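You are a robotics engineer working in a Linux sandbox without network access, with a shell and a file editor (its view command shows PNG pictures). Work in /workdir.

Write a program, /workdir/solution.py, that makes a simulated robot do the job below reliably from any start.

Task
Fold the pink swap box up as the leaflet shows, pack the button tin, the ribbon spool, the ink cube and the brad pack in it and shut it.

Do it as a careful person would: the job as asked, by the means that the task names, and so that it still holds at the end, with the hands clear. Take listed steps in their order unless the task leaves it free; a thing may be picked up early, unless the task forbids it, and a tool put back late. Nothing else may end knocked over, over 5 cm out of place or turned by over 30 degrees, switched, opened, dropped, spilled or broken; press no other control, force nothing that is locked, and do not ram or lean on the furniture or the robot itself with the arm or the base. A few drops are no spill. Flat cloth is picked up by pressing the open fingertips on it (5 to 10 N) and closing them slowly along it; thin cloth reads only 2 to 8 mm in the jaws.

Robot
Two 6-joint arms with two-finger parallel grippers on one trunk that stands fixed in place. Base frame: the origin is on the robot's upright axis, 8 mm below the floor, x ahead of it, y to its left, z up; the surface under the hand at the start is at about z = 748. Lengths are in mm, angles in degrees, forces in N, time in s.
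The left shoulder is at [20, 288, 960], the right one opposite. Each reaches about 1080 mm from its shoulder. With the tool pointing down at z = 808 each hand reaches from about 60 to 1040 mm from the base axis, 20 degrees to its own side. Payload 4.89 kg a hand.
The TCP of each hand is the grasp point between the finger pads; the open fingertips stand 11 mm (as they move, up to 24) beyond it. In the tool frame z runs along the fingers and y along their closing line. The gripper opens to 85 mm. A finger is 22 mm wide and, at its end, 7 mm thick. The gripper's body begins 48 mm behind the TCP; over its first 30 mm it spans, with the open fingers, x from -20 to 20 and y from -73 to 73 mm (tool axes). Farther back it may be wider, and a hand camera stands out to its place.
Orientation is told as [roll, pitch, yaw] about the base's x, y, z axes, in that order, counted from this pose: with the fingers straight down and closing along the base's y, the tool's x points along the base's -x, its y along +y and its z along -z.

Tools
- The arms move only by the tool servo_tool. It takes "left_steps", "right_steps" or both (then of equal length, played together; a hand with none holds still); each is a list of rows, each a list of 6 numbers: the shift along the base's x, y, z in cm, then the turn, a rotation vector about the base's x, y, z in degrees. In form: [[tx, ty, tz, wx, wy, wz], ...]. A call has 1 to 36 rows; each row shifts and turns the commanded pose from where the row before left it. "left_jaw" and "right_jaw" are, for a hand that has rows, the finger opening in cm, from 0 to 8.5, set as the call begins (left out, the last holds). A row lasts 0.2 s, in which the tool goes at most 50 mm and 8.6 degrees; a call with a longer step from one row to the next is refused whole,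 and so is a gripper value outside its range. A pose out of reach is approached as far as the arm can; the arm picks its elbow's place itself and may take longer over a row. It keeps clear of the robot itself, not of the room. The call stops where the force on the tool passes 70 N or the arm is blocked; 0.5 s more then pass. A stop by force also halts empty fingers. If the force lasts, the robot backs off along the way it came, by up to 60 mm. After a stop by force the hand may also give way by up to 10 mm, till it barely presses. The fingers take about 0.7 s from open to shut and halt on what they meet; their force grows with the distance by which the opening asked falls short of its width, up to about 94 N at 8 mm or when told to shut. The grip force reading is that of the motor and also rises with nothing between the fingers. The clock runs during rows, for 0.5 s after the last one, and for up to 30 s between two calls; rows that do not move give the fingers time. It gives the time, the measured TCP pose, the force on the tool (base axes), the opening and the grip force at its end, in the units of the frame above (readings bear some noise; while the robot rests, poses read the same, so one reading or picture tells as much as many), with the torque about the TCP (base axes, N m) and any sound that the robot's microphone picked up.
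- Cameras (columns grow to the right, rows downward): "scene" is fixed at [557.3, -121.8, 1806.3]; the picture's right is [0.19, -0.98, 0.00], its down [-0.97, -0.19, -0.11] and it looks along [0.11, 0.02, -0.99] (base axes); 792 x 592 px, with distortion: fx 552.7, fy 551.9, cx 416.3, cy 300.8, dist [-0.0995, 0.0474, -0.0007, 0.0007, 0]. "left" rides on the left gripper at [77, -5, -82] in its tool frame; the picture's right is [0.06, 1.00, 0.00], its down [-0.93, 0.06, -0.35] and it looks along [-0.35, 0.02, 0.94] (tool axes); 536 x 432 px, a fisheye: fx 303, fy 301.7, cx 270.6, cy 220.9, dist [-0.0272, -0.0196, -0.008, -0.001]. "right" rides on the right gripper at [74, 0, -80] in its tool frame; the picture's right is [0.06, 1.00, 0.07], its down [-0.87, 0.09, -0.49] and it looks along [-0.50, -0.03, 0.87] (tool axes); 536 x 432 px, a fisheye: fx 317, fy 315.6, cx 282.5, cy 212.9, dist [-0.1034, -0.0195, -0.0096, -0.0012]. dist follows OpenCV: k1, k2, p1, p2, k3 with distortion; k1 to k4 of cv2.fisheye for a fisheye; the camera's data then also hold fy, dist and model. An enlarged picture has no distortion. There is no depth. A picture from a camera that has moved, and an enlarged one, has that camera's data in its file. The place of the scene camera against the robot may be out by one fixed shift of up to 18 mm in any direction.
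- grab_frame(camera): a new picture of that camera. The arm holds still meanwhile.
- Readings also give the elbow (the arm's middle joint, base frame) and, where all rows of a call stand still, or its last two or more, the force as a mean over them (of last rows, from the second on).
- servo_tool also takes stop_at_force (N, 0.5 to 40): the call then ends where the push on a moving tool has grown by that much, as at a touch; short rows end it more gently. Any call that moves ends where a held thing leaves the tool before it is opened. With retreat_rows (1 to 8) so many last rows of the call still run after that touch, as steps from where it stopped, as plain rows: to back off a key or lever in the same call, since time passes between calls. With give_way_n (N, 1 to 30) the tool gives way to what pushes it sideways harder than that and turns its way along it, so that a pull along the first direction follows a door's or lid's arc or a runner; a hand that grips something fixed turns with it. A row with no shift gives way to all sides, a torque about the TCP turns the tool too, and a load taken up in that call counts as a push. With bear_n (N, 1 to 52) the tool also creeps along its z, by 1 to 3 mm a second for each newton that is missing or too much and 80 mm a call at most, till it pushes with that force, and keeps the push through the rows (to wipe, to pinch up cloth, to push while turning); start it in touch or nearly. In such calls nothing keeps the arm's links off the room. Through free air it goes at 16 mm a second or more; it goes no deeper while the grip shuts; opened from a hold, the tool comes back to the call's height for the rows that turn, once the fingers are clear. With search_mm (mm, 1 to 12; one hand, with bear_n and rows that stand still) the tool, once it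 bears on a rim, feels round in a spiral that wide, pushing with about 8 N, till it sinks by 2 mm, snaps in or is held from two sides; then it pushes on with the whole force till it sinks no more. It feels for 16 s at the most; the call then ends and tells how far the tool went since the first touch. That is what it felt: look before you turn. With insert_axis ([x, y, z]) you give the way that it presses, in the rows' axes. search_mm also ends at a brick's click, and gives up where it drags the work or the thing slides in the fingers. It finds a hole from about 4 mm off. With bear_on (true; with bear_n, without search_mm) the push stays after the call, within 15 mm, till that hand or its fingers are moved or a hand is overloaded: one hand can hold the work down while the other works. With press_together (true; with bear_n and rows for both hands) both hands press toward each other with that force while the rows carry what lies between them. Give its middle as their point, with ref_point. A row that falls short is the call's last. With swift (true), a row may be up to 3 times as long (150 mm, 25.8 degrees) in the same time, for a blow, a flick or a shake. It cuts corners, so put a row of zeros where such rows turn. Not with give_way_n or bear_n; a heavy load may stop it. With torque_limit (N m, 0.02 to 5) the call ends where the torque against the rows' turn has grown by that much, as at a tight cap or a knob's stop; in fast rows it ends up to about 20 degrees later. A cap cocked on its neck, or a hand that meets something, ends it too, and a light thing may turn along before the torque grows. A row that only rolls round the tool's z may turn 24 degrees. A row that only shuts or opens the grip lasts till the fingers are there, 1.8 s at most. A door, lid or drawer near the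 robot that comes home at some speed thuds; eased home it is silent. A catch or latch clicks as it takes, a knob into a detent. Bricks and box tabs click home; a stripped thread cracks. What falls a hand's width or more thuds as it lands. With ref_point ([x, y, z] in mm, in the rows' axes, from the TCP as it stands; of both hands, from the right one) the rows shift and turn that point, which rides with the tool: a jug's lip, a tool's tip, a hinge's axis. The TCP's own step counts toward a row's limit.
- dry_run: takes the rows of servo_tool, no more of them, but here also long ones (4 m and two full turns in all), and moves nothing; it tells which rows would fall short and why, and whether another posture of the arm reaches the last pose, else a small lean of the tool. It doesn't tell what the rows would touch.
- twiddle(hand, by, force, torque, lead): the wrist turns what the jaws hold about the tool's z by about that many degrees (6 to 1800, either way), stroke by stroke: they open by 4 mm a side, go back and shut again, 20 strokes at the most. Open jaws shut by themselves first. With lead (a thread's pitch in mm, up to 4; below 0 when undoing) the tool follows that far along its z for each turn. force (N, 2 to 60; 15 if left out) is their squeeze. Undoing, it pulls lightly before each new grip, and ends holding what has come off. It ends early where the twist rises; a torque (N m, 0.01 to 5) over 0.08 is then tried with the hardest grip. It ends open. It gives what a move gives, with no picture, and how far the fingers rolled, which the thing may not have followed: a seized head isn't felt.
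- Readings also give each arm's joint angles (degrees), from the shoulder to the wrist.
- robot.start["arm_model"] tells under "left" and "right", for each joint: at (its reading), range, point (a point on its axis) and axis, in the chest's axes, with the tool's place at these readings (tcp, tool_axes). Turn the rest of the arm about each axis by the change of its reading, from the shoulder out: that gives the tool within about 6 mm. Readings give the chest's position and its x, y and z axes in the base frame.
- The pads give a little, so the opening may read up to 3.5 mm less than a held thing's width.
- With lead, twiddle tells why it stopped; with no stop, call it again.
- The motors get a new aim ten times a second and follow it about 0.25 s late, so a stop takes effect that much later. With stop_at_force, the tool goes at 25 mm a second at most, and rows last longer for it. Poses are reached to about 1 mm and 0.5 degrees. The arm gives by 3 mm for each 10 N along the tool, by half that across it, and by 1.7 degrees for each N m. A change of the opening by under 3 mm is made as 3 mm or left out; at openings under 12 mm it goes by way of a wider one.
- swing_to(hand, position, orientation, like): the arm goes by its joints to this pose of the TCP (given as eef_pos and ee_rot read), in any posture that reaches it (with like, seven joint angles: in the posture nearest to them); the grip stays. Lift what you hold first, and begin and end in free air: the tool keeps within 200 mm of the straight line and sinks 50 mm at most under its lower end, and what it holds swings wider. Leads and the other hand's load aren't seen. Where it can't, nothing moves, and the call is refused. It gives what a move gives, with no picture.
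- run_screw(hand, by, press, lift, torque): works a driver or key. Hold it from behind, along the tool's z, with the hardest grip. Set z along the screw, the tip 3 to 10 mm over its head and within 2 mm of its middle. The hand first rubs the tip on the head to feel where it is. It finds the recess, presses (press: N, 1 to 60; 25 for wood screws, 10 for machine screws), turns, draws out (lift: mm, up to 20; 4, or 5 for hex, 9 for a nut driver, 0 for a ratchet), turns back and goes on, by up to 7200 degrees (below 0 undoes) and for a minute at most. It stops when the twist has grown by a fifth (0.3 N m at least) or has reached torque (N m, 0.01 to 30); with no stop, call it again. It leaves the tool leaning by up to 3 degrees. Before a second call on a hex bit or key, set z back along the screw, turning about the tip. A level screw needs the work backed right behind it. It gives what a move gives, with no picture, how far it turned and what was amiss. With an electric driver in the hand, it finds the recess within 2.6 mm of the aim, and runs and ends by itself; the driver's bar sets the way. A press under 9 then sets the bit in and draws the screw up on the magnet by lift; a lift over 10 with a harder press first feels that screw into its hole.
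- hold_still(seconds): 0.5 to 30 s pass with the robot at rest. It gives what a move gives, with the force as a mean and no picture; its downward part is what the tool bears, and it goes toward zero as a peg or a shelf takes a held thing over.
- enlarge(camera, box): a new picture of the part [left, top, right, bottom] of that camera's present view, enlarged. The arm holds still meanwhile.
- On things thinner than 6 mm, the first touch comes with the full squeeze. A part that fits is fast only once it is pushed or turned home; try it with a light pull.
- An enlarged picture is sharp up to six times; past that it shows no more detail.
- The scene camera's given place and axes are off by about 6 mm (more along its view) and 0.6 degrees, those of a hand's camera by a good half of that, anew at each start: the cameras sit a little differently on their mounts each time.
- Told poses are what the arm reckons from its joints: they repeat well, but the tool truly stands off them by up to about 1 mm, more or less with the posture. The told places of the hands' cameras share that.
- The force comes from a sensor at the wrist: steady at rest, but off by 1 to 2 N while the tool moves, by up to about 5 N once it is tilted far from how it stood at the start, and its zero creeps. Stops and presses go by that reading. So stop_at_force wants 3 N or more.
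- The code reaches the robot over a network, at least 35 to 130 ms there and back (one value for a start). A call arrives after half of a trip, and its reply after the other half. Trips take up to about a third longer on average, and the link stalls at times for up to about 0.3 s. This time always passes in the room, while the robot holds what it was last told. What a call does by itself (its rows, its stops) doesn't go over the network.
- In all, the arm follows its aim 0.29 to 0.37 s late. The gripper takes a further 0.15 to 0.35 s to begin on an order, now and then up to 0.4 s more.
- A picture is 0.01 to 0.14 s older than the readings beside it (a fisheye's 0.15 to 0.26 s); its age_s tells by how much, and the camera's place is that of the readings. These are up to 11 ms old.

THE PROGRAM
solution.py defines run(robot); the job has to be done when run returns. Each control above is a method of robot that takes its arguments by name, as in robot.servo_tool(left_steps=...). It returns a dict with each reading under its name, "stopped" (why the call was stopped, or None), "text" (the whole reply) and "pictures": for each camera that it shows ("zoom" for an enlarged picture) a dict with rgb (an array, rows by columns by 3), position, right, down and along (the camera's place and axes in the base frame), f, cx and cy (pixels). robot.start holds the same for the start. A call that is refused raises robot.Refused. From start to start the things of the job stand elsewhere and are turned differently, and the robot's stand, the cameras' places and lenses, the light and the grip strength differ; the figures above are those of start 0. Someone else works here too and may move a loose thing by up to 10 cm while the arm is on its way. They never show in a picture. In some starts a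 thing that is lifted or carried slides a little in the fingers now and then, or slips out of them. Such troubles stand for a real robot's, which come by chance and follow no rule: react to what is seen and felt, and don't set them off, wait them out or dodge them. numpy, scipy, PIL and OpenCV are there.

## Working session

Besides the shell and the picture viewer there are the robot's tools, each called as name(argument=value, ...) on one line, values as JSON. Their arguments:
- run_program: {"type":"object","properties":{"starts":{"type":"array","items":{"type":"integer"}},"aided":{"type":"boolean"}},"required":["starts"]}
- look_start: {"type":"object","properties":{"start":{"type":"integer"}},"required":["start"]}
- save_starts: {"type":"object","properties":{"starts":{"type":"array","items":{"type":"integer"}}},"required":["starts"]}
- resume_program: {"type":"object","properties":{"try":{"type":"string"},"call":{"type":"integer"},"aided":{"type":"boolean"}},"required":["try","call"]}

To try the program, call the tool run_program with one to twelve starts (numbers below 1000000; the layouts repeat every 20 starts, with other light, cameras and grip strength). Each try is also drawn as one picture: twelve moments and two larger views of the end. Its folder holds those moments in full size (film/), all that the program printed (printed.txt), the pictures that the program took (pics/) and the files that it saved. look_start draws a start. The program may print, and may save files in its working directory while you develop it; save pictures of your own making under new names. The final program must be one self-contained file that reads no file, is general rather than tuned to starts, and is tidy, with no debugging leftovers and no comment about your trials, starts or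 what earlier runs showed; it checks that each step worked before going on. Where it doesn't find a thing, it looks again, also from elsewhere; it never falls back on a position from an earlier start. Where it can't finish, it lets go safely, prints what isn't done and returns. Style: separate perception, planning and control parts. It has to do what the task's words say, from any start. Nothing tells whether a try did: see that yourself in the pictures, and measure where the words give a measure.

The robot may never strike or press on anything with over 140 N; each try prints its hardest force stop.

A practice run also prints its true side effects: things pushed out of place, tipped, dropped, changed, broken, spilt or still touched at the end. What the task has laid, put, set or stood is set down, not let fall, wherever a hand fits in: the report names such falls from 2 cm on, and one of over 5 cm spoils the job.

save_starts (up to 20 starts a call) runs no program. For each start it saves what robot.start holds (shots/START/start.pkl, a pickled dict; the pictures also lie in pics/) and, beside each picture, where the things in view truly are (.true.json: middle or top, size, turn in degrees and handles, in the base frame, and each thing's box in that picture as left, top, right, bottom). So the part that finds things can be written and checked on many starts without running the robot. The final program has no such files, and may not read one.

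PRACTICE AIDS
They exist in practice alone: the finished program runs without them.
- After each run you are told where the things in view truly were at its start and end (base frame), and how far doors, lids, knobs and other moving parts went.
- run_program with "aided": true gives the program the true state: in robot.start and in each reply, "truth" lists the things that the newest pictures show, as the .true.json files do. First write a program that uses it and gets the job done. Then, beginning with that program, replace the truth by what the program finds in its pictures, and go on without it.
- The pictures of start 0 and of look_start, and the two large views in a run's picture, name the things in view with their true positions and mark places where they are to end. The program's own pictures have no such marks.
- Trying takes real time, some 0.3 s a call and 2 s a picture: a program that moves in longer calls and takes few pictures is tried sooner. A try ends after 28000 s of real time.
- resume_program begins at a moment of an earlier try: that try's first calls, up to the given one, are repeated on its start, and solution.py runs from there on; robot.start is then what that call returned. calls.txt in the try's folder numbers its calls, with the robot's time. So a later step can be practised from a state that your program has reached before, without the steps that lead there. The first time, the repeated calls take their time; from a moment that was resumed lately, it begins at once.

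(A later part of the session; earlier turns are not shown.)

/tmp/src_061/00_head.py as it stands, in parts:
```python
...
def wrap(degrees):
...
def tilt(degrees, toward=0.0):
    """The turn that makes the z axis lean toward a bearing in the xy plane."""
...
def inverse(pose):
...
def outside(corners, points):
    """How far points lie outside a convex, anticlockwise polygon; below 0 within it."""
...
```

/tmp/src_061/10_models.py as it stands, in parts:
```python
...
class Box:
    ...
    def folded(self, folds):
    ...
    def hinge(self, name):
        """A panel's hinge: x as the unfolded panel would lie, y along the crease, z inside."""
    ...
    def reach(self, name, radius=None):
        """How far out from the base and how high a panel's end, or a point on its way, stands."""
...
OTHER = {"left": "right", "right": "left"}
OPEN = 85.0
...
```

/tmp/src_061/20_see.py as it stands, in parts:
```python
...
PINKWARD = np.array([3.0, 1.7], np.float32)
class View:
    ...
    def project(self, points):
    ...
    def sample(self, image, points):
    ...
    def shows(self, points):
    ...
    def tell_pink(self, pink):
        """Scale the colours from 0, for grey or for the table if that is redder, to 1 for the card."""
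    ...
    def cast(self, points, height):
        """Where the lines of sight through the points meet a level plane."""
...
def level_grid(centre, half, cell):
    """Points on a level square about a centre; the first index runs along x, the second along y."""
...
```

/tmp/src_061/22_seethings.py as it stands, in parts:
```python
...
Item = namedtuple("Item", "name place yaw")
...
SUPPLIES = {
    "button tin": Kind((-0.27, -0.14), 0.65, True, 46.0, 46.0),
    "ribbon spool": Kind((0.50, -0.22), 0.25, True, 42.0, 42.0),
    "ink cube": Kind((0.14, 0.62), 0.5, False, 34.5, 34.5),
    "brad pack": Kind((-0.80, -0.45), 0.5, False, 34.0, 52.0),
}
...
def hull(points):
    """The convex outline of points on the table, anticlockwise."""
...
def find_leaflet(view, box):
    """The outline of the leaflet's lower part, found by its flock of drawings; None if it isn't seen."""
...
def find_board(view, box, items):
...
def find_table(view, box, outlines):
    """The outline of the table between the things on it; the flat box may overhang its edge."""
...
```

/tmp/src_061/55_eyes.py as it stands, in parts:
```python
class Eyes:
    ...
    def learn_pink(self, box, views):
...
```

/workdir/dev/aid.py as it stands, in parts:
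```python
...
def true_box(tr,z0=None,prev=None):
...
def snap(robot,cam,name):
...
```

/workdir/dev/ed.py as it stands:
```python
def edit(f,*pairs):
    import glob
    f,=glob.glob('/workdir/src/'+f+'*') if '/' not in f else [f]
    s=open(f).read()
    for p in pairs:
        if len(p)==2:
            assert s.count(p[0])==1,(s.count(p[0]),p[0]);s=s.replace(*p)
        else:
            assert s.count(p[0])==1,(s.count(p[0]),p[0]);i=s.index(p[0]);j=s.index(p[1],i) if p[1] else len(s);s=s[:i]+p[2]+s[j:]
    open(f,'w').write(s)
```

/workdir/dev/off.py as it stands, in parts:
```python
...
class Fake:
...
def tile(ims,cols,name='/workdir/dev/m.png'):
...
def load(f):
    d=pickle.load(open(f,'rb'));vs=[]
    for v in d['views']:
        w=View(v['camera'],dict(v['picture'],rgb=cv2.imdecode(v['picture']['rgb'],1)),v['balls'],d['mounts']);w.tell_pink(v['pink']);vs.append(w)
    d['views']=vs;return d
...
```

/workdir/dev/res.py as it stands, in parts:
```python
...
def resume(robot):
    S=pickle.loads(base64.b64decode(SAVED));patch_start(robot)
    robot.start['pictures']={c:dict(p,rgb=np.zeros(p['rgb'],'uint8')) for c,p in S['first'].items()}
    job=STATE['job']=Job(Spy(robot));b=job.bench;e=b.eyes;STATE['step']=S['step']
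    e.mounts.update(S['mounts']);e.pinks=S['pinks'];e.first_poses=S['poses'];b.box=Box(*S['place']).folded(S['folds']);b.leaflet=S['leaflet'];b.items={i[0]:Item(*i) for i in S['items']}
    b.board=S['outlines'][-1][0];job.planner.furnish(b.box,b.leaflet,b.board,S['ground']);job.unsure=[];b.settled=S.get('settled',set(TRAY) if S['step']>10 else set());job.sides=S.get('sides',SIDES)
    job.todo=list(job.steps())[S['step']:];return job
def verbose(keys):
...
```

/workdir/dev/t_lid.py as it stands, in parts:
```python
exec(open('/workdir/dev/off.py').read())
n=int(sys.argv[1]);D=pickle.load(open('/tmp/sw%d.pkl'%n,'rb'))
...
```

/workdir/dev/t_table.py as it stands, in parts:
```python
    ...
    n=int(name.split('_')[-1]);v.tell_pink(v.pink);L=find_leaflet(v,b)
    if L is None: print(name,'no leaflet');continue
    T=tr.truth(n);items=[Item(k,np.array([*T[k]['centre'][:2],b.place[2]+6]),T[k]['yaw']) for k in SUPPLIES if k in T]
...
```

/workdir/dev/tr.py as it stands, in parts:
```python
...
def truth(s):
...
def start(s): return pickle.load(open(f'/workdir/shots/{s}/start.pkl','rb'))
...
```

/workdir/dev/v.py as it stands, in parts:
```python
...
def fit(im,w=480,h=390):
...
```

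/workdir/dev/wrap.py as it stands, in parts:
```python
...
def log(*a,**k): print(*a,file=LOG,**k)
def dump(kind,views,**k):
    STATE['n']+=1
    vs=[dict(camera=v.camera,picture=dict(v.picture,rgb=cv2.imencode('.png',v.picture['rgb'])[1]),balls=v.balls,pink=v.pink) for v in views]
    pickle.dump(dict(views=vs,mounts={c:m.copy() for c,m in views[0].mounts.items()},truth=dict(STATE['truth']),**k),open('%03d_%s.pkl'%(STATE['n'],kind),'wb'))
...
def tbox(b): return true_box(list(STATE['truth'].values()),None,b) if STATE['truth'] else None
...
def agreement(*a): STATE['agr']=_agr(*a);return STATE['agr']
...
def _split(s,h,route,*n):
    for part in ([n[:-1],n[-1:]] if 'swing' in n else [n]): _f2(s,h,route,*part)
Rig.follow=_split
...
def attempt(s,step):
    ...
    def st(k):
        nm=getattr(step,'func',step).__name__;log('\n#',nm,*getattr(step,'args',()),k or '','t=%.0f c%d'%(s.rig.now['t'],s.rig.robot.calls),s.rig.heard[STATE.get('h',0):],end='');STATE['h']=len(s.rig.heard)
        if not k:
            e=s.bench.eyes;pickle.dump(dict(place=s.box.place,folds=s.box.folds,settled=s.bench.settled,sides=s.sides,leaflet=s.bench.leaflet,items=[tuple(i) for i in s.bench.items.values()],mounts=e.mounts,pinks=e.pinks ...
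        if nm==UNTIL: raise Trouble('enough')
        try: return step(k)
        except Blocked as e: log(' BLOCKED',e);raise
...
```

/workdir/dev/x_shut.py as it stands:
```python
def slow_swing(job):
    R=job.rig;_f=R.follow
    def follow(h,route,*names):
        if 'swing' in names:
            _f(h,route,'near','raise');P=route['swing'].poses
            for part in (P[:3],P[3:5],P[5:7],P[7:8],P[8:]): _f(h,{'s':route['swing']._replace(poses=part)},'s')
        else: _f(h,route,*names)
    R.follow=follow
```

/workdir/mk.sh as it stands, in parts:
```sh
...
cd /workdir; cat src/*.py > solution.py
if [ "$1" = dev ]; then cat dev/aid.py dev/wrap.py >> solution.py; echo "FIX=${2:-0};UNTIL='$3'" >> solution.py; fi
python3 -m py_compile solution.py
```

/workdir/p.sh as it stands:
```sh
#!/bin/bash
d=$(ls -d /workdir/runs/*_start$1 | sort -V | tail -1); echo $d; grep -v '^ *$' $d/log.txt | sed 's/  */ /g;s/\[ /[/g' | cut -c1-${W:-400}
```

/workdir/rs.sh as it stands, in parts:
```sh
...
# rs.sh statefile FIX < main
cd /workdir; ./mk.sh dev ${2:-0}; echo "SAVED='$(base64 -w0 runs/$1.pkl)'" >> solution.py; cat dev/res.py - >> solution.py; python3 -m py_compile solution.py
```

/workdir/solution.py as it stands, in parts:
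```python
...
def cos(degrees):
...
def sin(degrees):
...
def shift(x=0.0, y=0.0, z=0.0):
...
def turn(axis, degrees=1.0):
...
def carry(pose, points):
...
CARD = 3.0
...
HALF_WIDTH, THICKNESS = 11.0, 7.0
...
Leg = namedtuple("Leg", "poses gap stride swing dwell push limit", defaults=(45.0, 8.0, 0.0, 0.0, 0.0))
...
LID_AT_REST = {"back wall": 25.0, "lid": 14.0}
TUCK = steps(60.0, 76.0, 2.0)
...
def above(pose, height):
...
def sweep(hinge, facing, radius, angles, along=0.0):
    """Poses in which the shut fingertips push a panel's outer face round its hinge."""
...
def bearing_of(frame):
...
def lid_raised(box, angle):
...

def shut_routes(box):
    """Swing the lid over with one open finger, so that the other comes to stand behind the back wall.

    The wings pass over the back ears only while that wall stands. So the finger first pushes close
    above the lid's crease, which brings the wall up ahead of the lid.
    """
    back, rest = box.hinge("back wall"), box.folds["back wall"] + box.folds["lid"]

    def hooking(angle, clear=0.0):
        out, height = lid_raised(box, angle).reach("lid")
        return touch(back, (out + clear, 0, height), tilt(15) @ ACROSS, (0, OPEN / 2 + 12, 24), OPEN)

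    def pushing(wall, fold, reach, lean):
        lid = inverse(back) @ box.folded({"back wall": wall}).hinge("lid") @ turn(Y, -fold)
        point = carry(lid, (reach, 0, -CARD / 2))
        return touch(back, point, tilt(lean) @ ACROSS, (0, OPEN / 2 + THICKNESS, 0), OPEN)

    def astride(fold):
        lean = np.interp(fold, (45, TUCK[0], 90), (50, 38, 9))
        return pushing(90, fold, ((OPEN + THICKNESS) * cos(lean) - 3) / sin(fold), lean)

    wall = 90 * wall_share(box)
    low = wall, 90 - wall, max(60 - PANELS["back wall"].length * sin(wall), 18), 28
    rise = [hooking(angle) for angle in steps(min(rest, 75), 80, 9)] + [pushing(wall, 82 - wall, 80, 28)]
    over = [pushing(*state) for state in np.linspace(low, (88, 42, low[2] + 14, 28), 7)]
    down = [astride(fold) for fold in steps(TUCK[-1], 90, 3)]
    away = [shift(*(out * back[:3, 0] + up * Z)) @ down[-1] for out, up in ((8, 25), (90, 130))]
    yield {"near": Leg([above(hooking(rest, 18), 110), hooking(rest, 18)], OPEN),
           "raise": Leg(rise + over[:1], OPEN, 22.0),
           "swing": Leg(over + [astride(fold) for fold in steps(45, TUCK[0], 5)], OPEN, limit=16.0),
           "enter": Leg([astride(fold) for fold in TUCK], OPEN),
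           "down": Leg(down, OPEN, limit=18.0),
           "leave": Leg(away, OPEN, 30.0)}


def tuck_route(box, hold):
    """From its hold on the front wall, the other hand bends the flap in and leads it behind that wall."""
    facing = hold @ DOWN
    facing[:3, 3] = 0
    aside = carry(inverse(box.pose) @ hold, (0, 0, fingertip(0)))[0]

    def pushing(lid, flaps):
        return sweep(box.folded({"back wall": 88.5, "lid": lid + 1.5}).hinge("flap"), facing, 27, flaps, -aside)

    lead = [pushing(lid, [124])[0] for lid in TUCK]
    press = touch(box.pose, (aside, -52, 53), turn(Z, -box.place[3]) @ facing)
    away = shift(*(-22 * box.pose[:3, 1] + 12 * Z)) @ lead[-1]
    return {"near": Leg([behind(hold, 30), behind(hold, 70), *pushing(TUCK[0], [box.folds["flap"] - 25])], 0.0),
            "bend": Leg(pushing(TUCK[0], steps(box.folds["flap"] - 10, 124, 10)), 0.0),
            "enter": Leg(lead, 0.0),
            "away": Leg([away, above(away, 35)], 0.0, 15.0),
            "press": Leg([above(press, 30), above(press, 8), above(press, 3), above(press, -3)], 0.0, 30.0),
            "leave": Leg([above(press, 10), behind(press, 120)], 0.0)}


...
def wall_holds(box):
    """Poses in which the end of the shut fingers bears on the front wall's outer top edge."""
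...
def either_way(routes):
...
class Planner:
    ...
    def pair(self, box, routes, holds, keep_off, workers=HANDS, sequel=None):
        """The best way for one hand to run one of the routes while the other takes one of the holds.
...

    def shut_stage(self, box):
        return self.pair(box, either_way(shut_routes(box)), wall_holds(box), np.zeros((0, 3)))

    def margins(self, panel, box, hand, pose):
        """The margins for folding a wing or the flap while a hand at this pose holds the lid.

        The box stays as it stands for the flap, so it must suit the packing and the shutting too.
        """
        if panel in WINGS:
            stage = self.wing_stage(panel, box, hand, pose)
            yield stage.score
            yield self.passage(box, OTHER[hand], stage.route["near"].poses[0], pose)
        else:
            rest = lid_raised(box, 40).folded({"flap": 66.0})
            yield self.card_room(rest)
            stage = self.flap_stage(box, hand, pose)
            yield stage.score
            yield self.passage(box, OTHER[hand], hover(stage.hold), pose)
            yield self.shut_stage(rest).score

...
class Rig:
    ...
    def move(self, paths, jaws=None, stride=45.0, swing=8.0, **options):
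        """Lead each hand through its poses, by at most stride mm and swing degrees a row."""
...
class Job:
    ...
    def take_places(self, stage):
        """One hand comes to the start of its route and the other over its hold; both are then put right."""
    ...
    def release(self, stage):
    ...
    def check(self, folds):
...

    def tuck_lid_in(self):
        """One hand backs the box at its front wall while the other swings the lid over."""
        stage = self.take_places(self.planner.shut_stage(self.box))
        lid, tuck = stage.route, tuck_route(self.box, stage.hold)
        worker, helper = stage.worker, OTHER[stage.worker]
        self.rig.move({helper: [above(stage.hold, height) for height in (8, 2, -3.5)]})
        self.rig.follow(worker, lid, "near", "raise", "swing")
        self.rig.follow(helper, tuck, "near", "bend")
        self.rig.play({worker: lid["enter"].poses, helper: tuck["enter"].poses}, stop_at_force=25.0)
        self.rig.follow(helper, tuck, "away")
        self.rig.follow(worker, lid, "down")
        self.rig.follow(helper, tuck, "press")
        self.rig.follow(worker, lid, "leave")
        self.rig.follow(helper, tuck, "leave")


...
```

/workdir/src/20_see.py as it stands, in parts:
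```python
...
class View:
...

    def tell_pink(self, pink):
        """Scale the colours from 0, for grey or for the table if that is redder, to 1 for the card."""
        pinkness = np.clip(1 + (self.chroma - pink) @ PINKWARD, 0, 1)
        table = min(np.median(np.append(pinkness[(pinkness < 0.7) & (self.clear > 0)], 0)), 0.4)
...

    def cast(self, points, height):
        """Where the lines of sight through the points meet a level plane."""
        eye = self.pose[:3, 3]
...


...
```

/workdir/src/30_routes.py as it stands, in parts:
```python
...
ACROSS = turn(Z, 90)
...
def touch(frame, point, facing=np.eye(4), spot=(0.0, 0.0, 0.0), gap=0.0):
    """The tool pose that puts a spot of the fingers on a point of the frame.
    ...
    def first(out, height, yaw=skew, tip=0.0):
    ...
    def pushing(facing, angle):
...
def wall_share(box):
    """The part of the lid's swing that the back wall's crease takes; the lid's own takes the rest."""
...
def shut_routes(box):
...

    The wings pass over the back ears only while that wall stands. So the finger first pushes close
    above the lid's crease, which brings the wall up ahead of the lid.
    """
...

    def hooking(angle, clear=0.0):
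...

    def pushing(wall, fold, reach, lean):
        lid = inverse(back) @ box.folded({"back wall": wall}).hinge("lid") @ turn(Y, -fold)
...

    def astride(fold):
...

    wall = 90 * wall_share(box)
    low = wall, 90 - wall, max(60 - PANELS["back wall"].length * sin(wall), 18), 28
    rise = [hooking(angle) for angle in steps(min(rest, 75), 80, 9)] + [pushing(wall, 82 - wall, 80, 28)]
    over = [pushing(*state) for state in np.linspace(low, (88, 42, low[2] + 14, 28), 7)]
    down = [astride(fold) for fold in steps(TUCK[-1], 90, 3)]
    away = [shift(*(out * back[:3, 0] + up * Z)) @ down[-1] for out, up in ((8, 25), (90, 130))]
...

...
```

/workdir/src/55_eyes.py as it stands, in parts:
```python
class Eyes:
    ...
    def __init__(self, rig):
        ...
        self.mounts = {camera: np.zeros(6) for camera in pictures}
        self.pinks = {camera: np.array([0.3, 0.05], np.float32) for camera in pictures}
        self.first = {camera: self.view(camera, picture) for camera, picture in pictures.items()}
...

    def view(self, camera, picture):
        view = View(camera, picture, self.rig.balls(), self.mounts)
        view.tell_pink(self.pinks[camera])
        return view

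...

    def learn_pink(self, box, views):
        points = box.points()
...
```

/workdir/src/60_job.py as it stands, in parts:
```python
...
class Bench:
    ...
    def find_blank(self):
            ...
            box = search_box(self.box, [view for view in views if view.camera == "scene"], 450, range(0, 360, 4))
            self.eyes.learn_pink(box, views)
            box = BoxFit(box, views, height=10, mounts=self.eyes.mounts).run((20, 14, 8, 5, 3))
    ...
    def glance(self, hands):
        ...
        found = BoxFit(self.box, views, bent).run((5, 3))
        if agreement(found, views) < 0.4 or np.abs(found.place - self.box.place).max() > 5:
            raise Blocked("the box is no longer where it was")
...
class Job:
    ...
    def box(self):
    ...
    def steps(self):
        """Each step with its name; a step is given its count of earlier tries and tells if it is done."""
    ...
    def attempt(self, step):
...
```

View /workdir/dev/m.png

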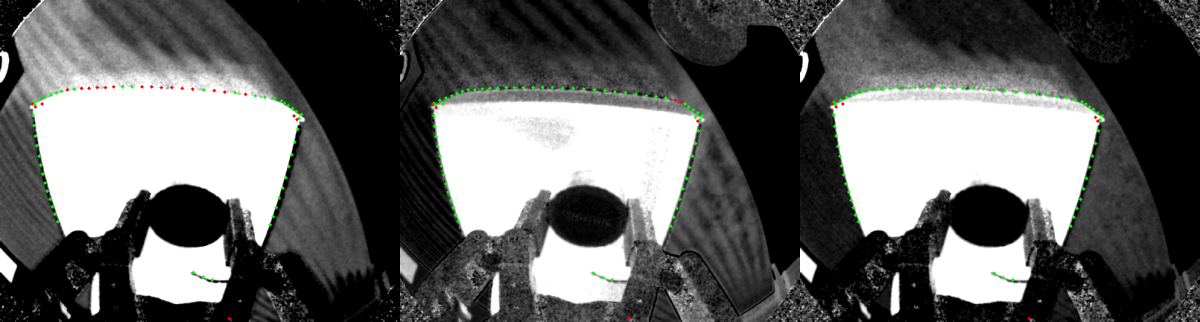

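```bash
cd /workdir && cat > dev/t_all.py <<'E'
exec(open('/workdir/dev/off.py').read())
from multiprocessing import Pool
def one(n):
    job=Job(Fake(tr.start(n)));b=job.bench;t=true_box(list(tr.truth(n).values()))
    try: b.find_blank()
    except Exception as e: return n,None
    v=b.eyes.first['scene'];L=find_leaflet(v,b.box);T=tr.truth(n);its=[Item(k,np.array([*T[k]['centre'][:2],b.table+6]),T[k]['yaw']) for k in SUPPLIES if k in T]
    G=find_table(v,b.box,(L,find_board(v,b.box,its))) if L is not None and its else None
    ar=lambda o:0 if o is None else round(cv2.contourArea(o.astype('f4'))/1000)
    return n,(round(agreement(b.box,list(b.eyes.first.values())),2),ar(L),ar(G))
R=dict(Pool(2).map(one,sorted(int(os.path.basename(d)) for d in glob.glob('shots/*'))));pickle.dump(R,open(sys.argv[1],'wb'))
if sys.argv[2:]:
    O=pickle.load(open(sys.argv[2],'rb'))
    for n in R:
        if not R[n] or not O[n] or (abs(np.subtract(R[n],O[n]))>(.06,8,15)).any(): print(n,np.array(O[n]).tolist(),np.array(R[n]).tolist())
print('agr min',min(r[0] for r in R.values() if r),'no leaflet',[n for n,r in R.items() if not r or not r[1]])
E
export OMP_NUM_THREADS=1 OPENBLAS_NUM_THREADS=1; python3 dev/t_all.py /tmp/old.pkl
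cat > /tmp/e.py <<'E'
exec(open('dev/ed.py').read())
edit('20',('    def tell_pink(','    def cast(','''    def tell_pink(self, pink, table):
        """Scale the colours from 0, for grey and for the table, to 1 for the card."""
        tint, contrast = self.chroma - pink, pink - table
        pinkness = 1 + np.minimum(tint @ PINKWARD, tint @ contrast / max(contrast @ contrast, 0.15 ** 2))
        self.pink, self.pinkness = pink, np.clip(pinkness, 0, 1).astype(np.float32)

'''))
edit('55',("self.pinks = {camera: np.array([0.3, 0.05], np.float32) for camera in pictures}","self.colours = {camera: np.array([(0.3, 0.05), (0.0, -0.2)], np.float32) for camera in pictures}"),
("        view.tell_pink(self.pinks[camera])\n        return view","        view.tell_pink(*self.colours[camera])\n        return view"),
('    def learn_pink(',None,'''    def learn_colours(self, box, views):
        """Learn how the flat box and the table round it look in each camera."""
        card, grid = box.points(), level_grid(box.place[:3], 400, 15).reshape(-1, 3)
        table = grid[np.abs(outside(hull(card), grid) - 30) < 20]
        for camera, colours in self.colours.items():
            own = [view for view in views if view.camera == camera]
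            for index, points in enumerate((card, table)):
                samples = np.vstack([view.sample(view.chroma, points)[view.shows(points)] for view in own])
                if len(samples) > 50:
                    colours[index] = np.median(samples, axis=0)
            for view in own:
                view.tell_pink(*colours)


'''))
s=open('src/60_job.py').read().replace('learn_pink','learn_colours').replace('agreement(found, views) < 0.4','agreement(found, views) < 0.35');open('src/60_job.py','w').write(s)
edit('dev/wrap.py',("pink=v.pink)","pink=STATE['job'].bench.eyes.colours[v.camera].copy())"),("pinks=e.pinks","pinks=e.colours"))
edit('dev/off.py',("w.tell_pink(v['pink'])","w.tell_pink(*(v['pink'] if v['pink'].ndim==2 else (v['pink'],v['pink']-PINKWARD/12)))"))
edit('dev/res.py',("e.pinks=S['pinks']","e.colours={c:p if p.ndim==2 else np.array([p,p-PINKWARD/12]) for c,p in S['pinks'].items()}"))
E
python3 /tmp/e.py && python3 dev/t_all.py /tmp/new.pkl /tmp/old.pkl
```

```text
agr min 0.71 no leaflet [25, 111]
15 [0.96, 61.0, 403.0] [0.97, 47.0, 374.0]
25 [0.96, 0.0, 0.0] [0.96, 47.0, 297.0]
77 [0.94, 67.0, 322.0] [0.94, 53.0, 260.0]
agr min 0.76 no leaflet [111]
```

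```bash
cd /workdir && cat > /tmp/t.py <<'E'
exec(open('/workdir/dev/v.py').read())
ims=[]
for n in (15,77,111):
    job=Job(Fake(tr.start(n)));b=job.bench;b.find_blank();v=b.eyes.first['scene'];L=find_leaflet(v,b.box);im=v.picture['rgb'].copy()
    if L is not None: cv2.polylines(im,[v.project(np.pad(L,((0,0),(0,1)),constant_values=b.table)).astype('i4')],True,(0,255,0),2)
    ims.append(fit(im,360,270))
tile(ims,3)
E
python3 /tmp/t.py; grep -n "" runs/062_start58/calls.txt | sed -n '176,200p' | cut -d' ' -f1,2,4 | tr '\n' ' '
```

```text
176:176 329.4 servo_tool 177:177 330.7 servo_tool 178:178 331.7 servo_tool 179:179 333.5 servo_tool 180:180 334.4 servo_tool 181:181 337.6 servo_tool 182:182 339.3 servo_tool 183:183 340.4 servo_tool 184:184 342.4 servo_tool 185:185 343.5 servo_tool 186:186 344.7 servo_tool 187:187 348.4 servo_tool 188:188 349.3 servo_tool 189:189 350.9 servo_tool 190:190 352.8 servo_tool 191:191 353.9 servo_tool 192:192 355.1 servo_tool 193:193 356.6 servo_tool 194:194 359.4 servo_tool 195:195 361.1 servo_tool 196:196 363.4 servo_tool 197:197 365.6 servo_tool 198:198 366.9 servo_tool 199:199 368.9 servo_tool 200:200 371.4 servo_tool 
```

View /workdir/dev/m.png

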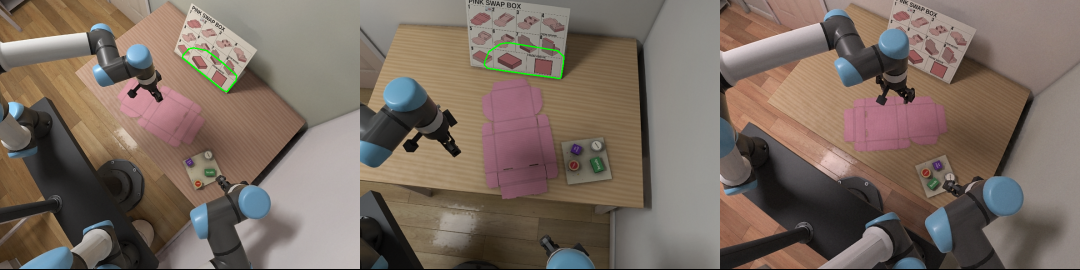

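```bash
cd /workdir && cat > /tmp/e.py <<'E'
exec(open('dev/ed.py').read())
edit('30',('    The wings pass over the back ears only','    def pushing(wall, fold, reach, lean):','''    The wings pass over the back ears only while that wall stands. So the finger climbs as if the
    wall's crease alone gave way, and then pushes close above the lid's crease.
    """
    back, rest = box.hinge("back wall"), box.folds["back wall"] + box.folds["lid"]
    bent = np.clip(box.folds["lid"] + 14, 20, 48)

    def hooking(angle, clear=0.0):
        lid = np.interp(angle, (rest, max(rest, 45) + 1), (box.folds["lid"], bent))
        out, height = box.folded({"back wall": angle - lid, "lid": lid}).reach("lid")
        lean = np.interp(height, (50, 110), (10, 28))
        return touch(back, (out + clear, 0, height), tilt(lean) @ ACROSS, (0, OPEN / 2 + 12, 26), OPEN)

'''),
('    wall = 90 * wall_share(box)\n','    down = [astride','''    low = 94 - bent, bent, 18, 24
    rise = [hooking(angle) for angle in steps(min(rest, 80), 86, 9)] + [pushing(86 - bent, bent, 80, 28)]
    over = [pushing(*state) for state in np.linspace(low, (88, 42, 32, 28), 7)]
'''))
E
python3 /tmp/e.py && ls runs/062_start36/state* | tr '\n' ' ' && cat dev/x_shut.py - <<'E' | ./rs.sh 062_start36/state_335 && echo ok
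def main(job):
    R=job.rig;_f=R.follow
    def follow(h,route,*names):
        if 'swing' in names:
            _f(h,route,'near');P=route['raise'].poses
            for part in (P[:4],P[4:-2],P[-2:-1],P[-1:]): _f(h,{'r':route['raise']._replace(poses=part)},'r')
            P=route['swing'].poses
            for part in (P[:3],P[3:5],P[5:7],P[7:]): _f(h,{'s':route['swing']._replace(poses=part)},'s')
        else: _f(h,route,*names)
    R.follow=follow
    job.attempt(job.todo[0][1])
E
```

```text
runs/062_start36/state_0.pkl runs/062_start36/state_108.pkl runs/062_start36/state_121.pkl runs/062_start36/state_135.pkl runs/062_start36/state_154.pkl runs/062_start36/state_176.pkl runs/062_start36/state_19.pkl runs/062_start36/state_206.pkl runs/062_start36/state_263.pkl runs/062_start36/state_279.pkl runs/062_start36/state_297.pkl runs/062_start36/state_316.pkl runs/062_start36/state_335.pkl runs/062_start36/state_37.pkl runs/062_start36/state_56.pkl runs/062_start36/state_69.pkl runs/062_start36/state_82.pkl runs/062_start36/state_95.pkl ok
```

resume_program(try="062_start36", call=335, aided=true)

```text
start 36: the program ran to its end; ended at 814 s after 131 calls; force stops 0; side effects: none; picture: runs/063_start36/film.png
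truly, at the start (base frame, mm): pink swap box middle [544.0, -21.0, 746.0], turned 28.0 degrees; button tin middle [603.0, -308.0, 760.0], turned 95.0 degrees; pink swap box inside top [544.0, -20.0, 747.0], turned 28.0 degrees; ribbon spool middle [573.0, -399.0, 760.0], turned 170.0 degrees; ink cube middle [519.0, -333.0, 759.0], turned 42.0 degrees; brad pack middle [638.0, -360.0, 758.0], turned -157.0 degrees; pink swap box back wall middle [493.0, 73.0, 746.0], turned to -0.0 degrees (shut 90.0, open 0.0); pink swap box right side middle [647.0, 34.0, 746.0], turned to -0.0 degrees (shut 90.0, open 0.0); pink swap box right back ear middle [596.0, 128.0, 746.0], turned to 0.0 degrees (shut 90.0, open 0.0); pink swap box front wall middle [595.0, -115.0, 746.0], turned to -0.0 degrees (shut 90.0, open 0.0); pink swap box left side middle [442.0, -77.0, 746.0], turned to 0.0 degrees (shut 90.0, open 0.0); pink swap box right front ear middle [698.0, -60.0, 746.0], turned to -0.0 degrees (shut 90.0, open 0.0); pink swap box wall top middle [609.0, -140.0, 746.0], turned to -0.0 degrees (shut 90.0, open 0.0); pink swap box left back ear middle [391.0, 16.0, 746.0], turned to 0.0 degrees (shut 90.0, open 0.0); pink swap box lid middle [445.0, 162.0, 746.0], turned to -0.0 degrees (shut 90.0, open 0.0); pink swap box inner wall middle [622.0, -165.0, 746.0], turned to 0.0 degrees (shut 90.0, open 0.0)
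truly, at the end (base frame, mm): pink swap box middle [590.0, -53.0, 746.0], turned -45.0 degrees; pink swap box wall top middle [534.0, -108.0, 796.0], turned to 90.7 degrees (shut 90.0, open 0.0); pink swap box left lid wing middle [534.0, 10.0, 774.0], turned to 98.3 degrees (shut 90.0, open 0.0); pink swap box left side middle [526.0, 12.0, 771.0], turned to 91.5 degrees (shut 90.0, open 0.0); pink swap box front wall middle [531.0, -111.0, 771.0], turned to 89.4 degrees (shut 90.0, open 0.0); pink swap box inner wall middle [536.0, -106.0, 771.0], turned to 88.5 degrees (shut 90.0, open 0.0); pink swap box lid flap middle [540.0, -102.0, 769.0], turned to 85.1 degrees (shut 90.0, open 0.0); pink swap box lid middle [595.0, -48.0, 793.0], turned to 94.6 degrees (shut 90.0, open 0.0); pink swap box back wall middle [648.0, 5.0, 771.0], turned to 87.7 degrees (shut 90.0, open 0.0); pink swap box right lid wing middle [652.0, -109.0, 774.0], turned to 100.0 degrees (shut 90.0, open 0.0); pink swap box right side middle [653.0, -118.0, 771.0], turned to 91.5 degrees (shut 90.0, open 0.0); supplies board middle [598.0, -341.0, 747.0], turned -145.0 degrees
truly, parts that move: pink swap box back wall turns from 90 (shut) to 0 (open) degrees: -0 at the start, -0.9 to 87.7 on the way, 87.7 at the end; pink swap box right side turns from 90 (shut) to 0 (open) degrees: -0 at the start, -0 to 158.8 on the way, 91.5 at the end; pink swap box right back ear turns from 90 (shut) to 0 (open) degrees: 0 at the start, -71.9 to 149 on the way, 89.5 at the end; pink swap box front wall turns from 90 (shut) to 0 (open) degrees: -0 at the start, -0 to 90.5 on the way, 89.4 at the end; pink swap box left side turns from 90 (shut) to 0 (open) degrees: 0 at the start, 0 to 159.1 on the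 way, 91.5 at the end; pink swap box right front ear turns from 90 (shut) to 0 (open) degrees: -0 at the start, -72 to 148.6 on the way, 89.6 at the end; pink swap box wall top turns from 90 (shut) to 0 (open) degrees: -0 at the start, -0 to 98.8 on the way, 90.7 at the end; pink swap box left back ear turns from 90 (shut) to 0 (open) degrees: 0 at the start, -72.8 to 150.8 on the way, 89.5 at the end
```

```bash
cd /workdir && W=1500 ./p.sh 36; cat <<'E' | ./rs.sh 062_start58/state_170 && echo ok
def main(job):
    verbose('fw wt iw ls rs lfe rfe');R=job.rig;_p=R.press;k=[0]
    def press(h,p,f):
        l=inverse(job.box.pose)@p;log('\n PRESS wrist',(-l[:3,2]*100).round(),'y',(l[:3,1]*100).round(),end='')
        try: _p(h,p,f)
        finally:
            k[0]+=1;log(tbox(job.box).place-job.box.place,end='')
            if k[0]>1: snap(R.robot,h,'p%d'%k[0]);snap(R.robot,OTHER[h],'q%d'%k[0])
    R.press=press
    job.todo[0][1](0)
E
```

```text
/workdir/runs/063_start36
# shut t=624 c0 
 L1 0.86 fw=90 wt=90 iw=90 bw=9 l=14 f=61 ls=90 rs=90 lfe=90 rfe=90 lbe=87 rbe=87 lw=97 rw=96
 gl 1.0 0.86 l:near [0 2 1] t0 l=13 f=73 l:r [0 6 4] t0 l=52 f=67 l:r [-1 2 2] t0 l=62 f=64 l:r [-1 1 0] t0 bw=28 l=70 f=64 l:r [0 3 4] t0 bw=36 l=77 lbe=88 rbe=87 l:s [0 4 1] t0 bw=43 l=74 lbe=97 rbe=95 l:s [-1 8 1] t0 bw=51 l=70 lbe=111 rbe=108 l:s [-2 13 4] t0 bw=59 l=66 lbe=126 rbe=120 l:s [-1 8 3] t0 bw=82 l=66 f=64 lbe=141 rbe=140 r:near+bend [-3 -3 2] t0 bw=74 l=78 f=107 lbe=122 rbe=121 r:away [-2 2 -1] t0 bw=74 l=90 f=64 lbe=114 rbe=114 l:down [-3 1 15] t0 bw=77 l=96 f=41 lbe=116 rbe=115 r:press [-5 -10 43] t0 bw=79 l=95 f=36 lbe=119 rbe=119 l:leave [-1 1 0] t0 l=94 f=36 r:leave [-2 2 -2] t0 bw=43 l=56 f=59 dwell 1N 3N l=56 lw=103 rw=103 bw=43
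 L2 moved [-9. -10. 0.] 0.78 bw=39 l=56 lbe=87(-4) lw=97(-6)
# shut 1 t=669 c30 
 L3 0.79 bw=41 l=54 lbe=87(-4) lw=97(-6)
 gl 0.8 0.74 l:near [0 1 0] t0 l=54 f=59 l:r [0 1 1] t0 bw=44 l=59 lbe=91 rbe=90 l:r [0 1 1] t0 bw=44 l=59 lbe=91 rbe=90 l:r [-1 1 0] t0 bw=41 l=55 l:r [-1 2 1] t0 bw=44 l=59 lbe=91 rbe=90 l:s [-1 2 0] t0 bw=55 l=59 lbe=91 rbe=90 l:s [-1 3 1] t0 bw=64 l=61 lbe=91 rbe=90 l:s [-2 9 2] t0 bw=67 l=60 lbe=105 rbe=104 l:s [-2 7 2] t2 bw=77 l=56 lbe=138 rbe=137 BLOCKED stopped in row 6 (left hand): the force on the tool changed by as much as was asked; the commanded pose now lies on the row's line, as far along as the tool got
 L4 moved [-10. -8. 0.] 0.80 lbe=87(-4) lw=97(-4)
# shut 2 t=702 c54 
 L5 0.80 lbe=87(-4) lw=97(-4)
 gl 0.9 0.73 l:near [-1 1 0] t0 l=54 f=59 l:r [-1 1 1] t0 bw=43 l=58 lbe=91 rbe=89 l:r [-1 1 1] t0 bw=43 l=58 lbe=91 rbe=89 l:r [-1 1 0] t0 bw=41 l=55 l:r [0 2 1] t0 bw=43 l=58 lbe=91 rbe=89 l:s [0 1 0] t0 bw=55 l=58 lbe=91 rbe=89 l:s [-1 3 0] t0 bw=64 l=60 lbe=91 rbe=90 l:s [-2 10 2] t0 bw=66 l=60 lbe=99 rbe=100 l:s [-1 3 1] t0 bw=80 l=57 f=59 lbe=91 rbe=125 BLOCKED stopped in row 6 (left hand): the force on the tool changed by as much as was asked; the commanded pose now lies on the row's line, as far along as the tool got
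 L6 0.77 lw=97(-5)
# shut 3 t=736 c78 
 L7 0.81 lw=97(-5)
 gl 0.5 0.75 l:near [0 1 0] t0 l=55 f=59 l:r [-1 2 1] t0 bw=44 l=58 lbe=90 rbe=90 l:r [-1 2 1] t0 bw=44 l=58 lbe=90 rbe=90 l:r [0 1 -1] t0 bw=41 l=55 l:r [-1 1 0] t0 bw=44 l=58 lbe=90 rbe=90 l:s [-1 2 0] t0 bw=54 l=58 lbe=90 rbe=90 l:s [0 3 0] t0 bw=64 l=61 lbe=90 rbe=90 l:s [-1 9 2] t0 bw=66 l=60 lbe=102 rbe=101 l:s [-2 8 2] t2 bw=77 l=56 lbe=141 rbe=106 BLOCKED stopped in row 6 (left hand): the force on the tool changed by as much as was asked; the commanded pose now lies on the row's line, as far along as the tool got
 L8 0.83 lbe=87(-4)
# shut 4 t=769 c102 
 L9 0.84 lbe=87(-4)
 gl 0.6 0.79 l:near [0 2 0] t0 l=54 f=59 l:r [0 2 1] t0 bw=43 l=58 lbe=91 rbe=89 l:r [0 2 1] t0 bw=43 l=58 lbe=91 rbe=89 l:r [0 1 -1] t0 bw=41 l=55 l:r [0 2 0] t0 bw=43 l=58 lbe=91 rbe=89 l:s [-1 1 0] t0 bw=55 l=58 lbe=91 rbe=89 l:s [-1 3 0] t0 bw=64 l=60 lbe=91 rbe=89 l:s [-1 10 2] t1 bw=65 l=60 lbe=98 rbe=97 l:s [-2 3 0] t0 bw=85 l=66 f=59 lbe=91 rbe=90 r:near+bend [-1 -4 2] t0 bw=84 l=68 f=110 lbe=89 rbe=89 r:away [-2 2 -1] t0 bw=86 l=81 f=92 lbe=90 rbe=90 l:down [-1 1 2] t0 bw=88 l=92 f=87 lbe=90 rbe=90 r:press [-1 3 0] t0 bw=88 l=94 f=85 lbe=90 rbe=90 l:leave [-1 0 0] t0 l=95 f=85 r:leave [-1 2 -1] t0 bw=88 l=95 f=85 lbe=90 rbe=90 dwell 1N 3N f=85 bw=88 l=95
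 L10 0.87 bw=85 l=95 f=61(-24)
ok
```

```bash
cd /workdir && cp solution.py /tmp/lock58.py && cat > /tmp/e.py <<'E'
exec(open('dev/ed.py').read())
edit('30',('def shut_routes(','def tuck_route(','''def shut_routes(box):
    """Stand the back wall up, then fold the lid over with one open finger while the other backs that wall.

    The wings pass over the back ears only if the wall leads. So the shut fingers lift the lid just
    enough to get down behind it, and push on the wall itself.
    """
    back, rest = box.hinge("back wall"), box.folds["back wall"] + box.folds["lid"]

    def hooking(angle, clear=0.0):
        out, height = lid_raised(box, angle).reach("lid")
        facing = tilt(np.interp(angle, (30, 70), (42, 30))) @ ACROSS
        return touch(back, (out + clear, 0, max(height, 35)), facing, (0, THICKNESS, 24))

    def pushing(wall, fold, reach, lean, gap=0.0):
        lid = inverse(back) @ box.folded({"back wall": wall}).hinge("lid") @ turn(Y, -fold)
        point = carry(lid, (reach, 0, -CARD / 2))
        return touch(back, point, tilt(lean) @ ACROSS, (0, gap / 2 + THICKNESS, 0), gap)

    def astride(fold):
        lean = np.interp(fold, (45, TUCK[0], 90), (50, 38, 9))
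        return pushing(90, fold, ((OPEN + THICKNESS) * cos(lean) - 3) / sin(fold), lean, OPEN)

    rise = [hooking(angle) for angle in steps(min(rest, 60), 66, 9)] + [pushing(30, 40, 70, 35)]
    stand = sweep(back, bearing_of(back) @ tilt(35) @ ACROSS, 45, steps(24, 86, 9))
    down = [astride(fold) for fold in steps(TUCK[-1], 90, 3)]
    away = [shift(*(out * back[:3, 0] + up * Z)) @ down[-1] for out, up in ((8, 25), (90, 130))]
    yield {"near": Leg([above(hooking(min(rest, 60), 35), 110), hooking(min(rest, 60), 30)], 0.0),
           "raise": Leg(rise + [shift(*(22 * back[:3, 0])) @ stand[0]], 0.0, 22.0),
           "stand": Leg(stand + [pushing(86, 0, 6, 30), pushing(88, 35, 25, 25)], 0.0, limit=16.0),
           "spread": Leg([pushing(88, 35, 25, 25)] * 3, OPEN),
           "swing": Leg([astride(fold) for fold in steps(45, TUCK[0], 5)], OPEN, limit=14.0),
           "enter": Leg([astride(fold) for fold in TUCK], OPEN),
           "down": Leg(down, OPEN, limit=14.0),
           "leave": Leg(away, OPEN, 30.0)}


def reopen_routes(box):
    """Lay the lid back flat, which takes the set out of its crease."""
    way = [touch(box.hinge("back wall"), (out, 0, height), tilt(lean) @ ACROSS)
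           for out, height, lean in ((-65, 225, -15), (-65, 150, -15), (40, 130, -25), (100, 75, -20),
                                     (125, 40, -15), (135, 12, -15))]
    yield {"near": Leg(way[:2], 0.0),
           "press": Leg(way[2:], 0.0, dwell=4.0, limit=16.0),
           "leave": Leg(way[-2::-1], 0.0, 25.0)}


'''))
edit('40',('''    def shut_stage(self, box):
        return self.pair(box, either_way(shut_routes(box)), wall_holds(box), np.zeros((0, 3)))
''','''    def backed(self, box, routes):
        """The best way to run one of the routes while the other hand backs the box at its front wall."""
        return self.pair(box, either_way(routes), wall_holds(box), np.zeros((0, 3)))
'''),("self.shut_stage(rest)","self.backed(rest, shut_routes(rest))"))
edit('60',('    def tuck_lid_in(','        self.rig.follow(helper, tuck, "near", "bend")','''    def back_up(self, routes):
        """One hand comes to the start of a route; the other rests on the front wall's outer edge."""
        stage = self.take_places(self.planner.backed(self.box, routes))
        self.rig.move({OTHER[stage.worker]: [above(stage.hold, height) for height in (8, 2, -3.5)]})
        return stage

    def reopen(self):
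        stage = self.back_up(reopen_routes(self.box))
        self.rig.follow(stage.worker, stage.route)
        self.release(stage)
        self.check(LID_AT_REST)

    def tuck_lid_in(self):
        if self.box.folds["lid"] > 44:
            self.reopen()
        stage = self.back_up(shut_routes(self.box))
        lid, tuck = stage.route, tuck_route(self.box, stage.hold)
        worker, helper = stage.worker, OTHER[stage.worker]
        self.rig.follow(worker, lid, "near", "raise", "stand", "spread", "swing")
'''))
edit('dev/wrap.py',("[n[:-1],n[-1:]] if 'swing' in n","[n[:2],n[2:3],n[3:]] if 'swing' in n"))
E
python3 /tmp/e.py && cat > dev/x_shut.py <<'E'
def slow_swing(job):
    R=job.rig;_f=R.follow
    def follow(h,route,*names):
        if 'swing' in names:
            _f(h,route,'near');P=route['raise'].poses
            for part in (P[:-2],P[-2:-1],P[-1:]): _f(h,{'r':route['raise']._replace(poses=part)},'r')
            P=route['stand'].poses
            for part in (P[:2],P[2:4],P[4:6],P[6:-2],P[-2:]): _f(h,{'s':route['stand']._replace(poses=part)},'s')
            _f(h,route,'spread');_f(h,{'w':route['swing']},'w')
        else: _f(h,route,*names)
    R.follow=follow
E
cat dev/x_shut.py - <<'E' | ./rs.sh 062_start36/state_335 && echo ok
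def main(job):
    slow_swing(job);job.todo[0][1](0)
E
```

```text
ok
```

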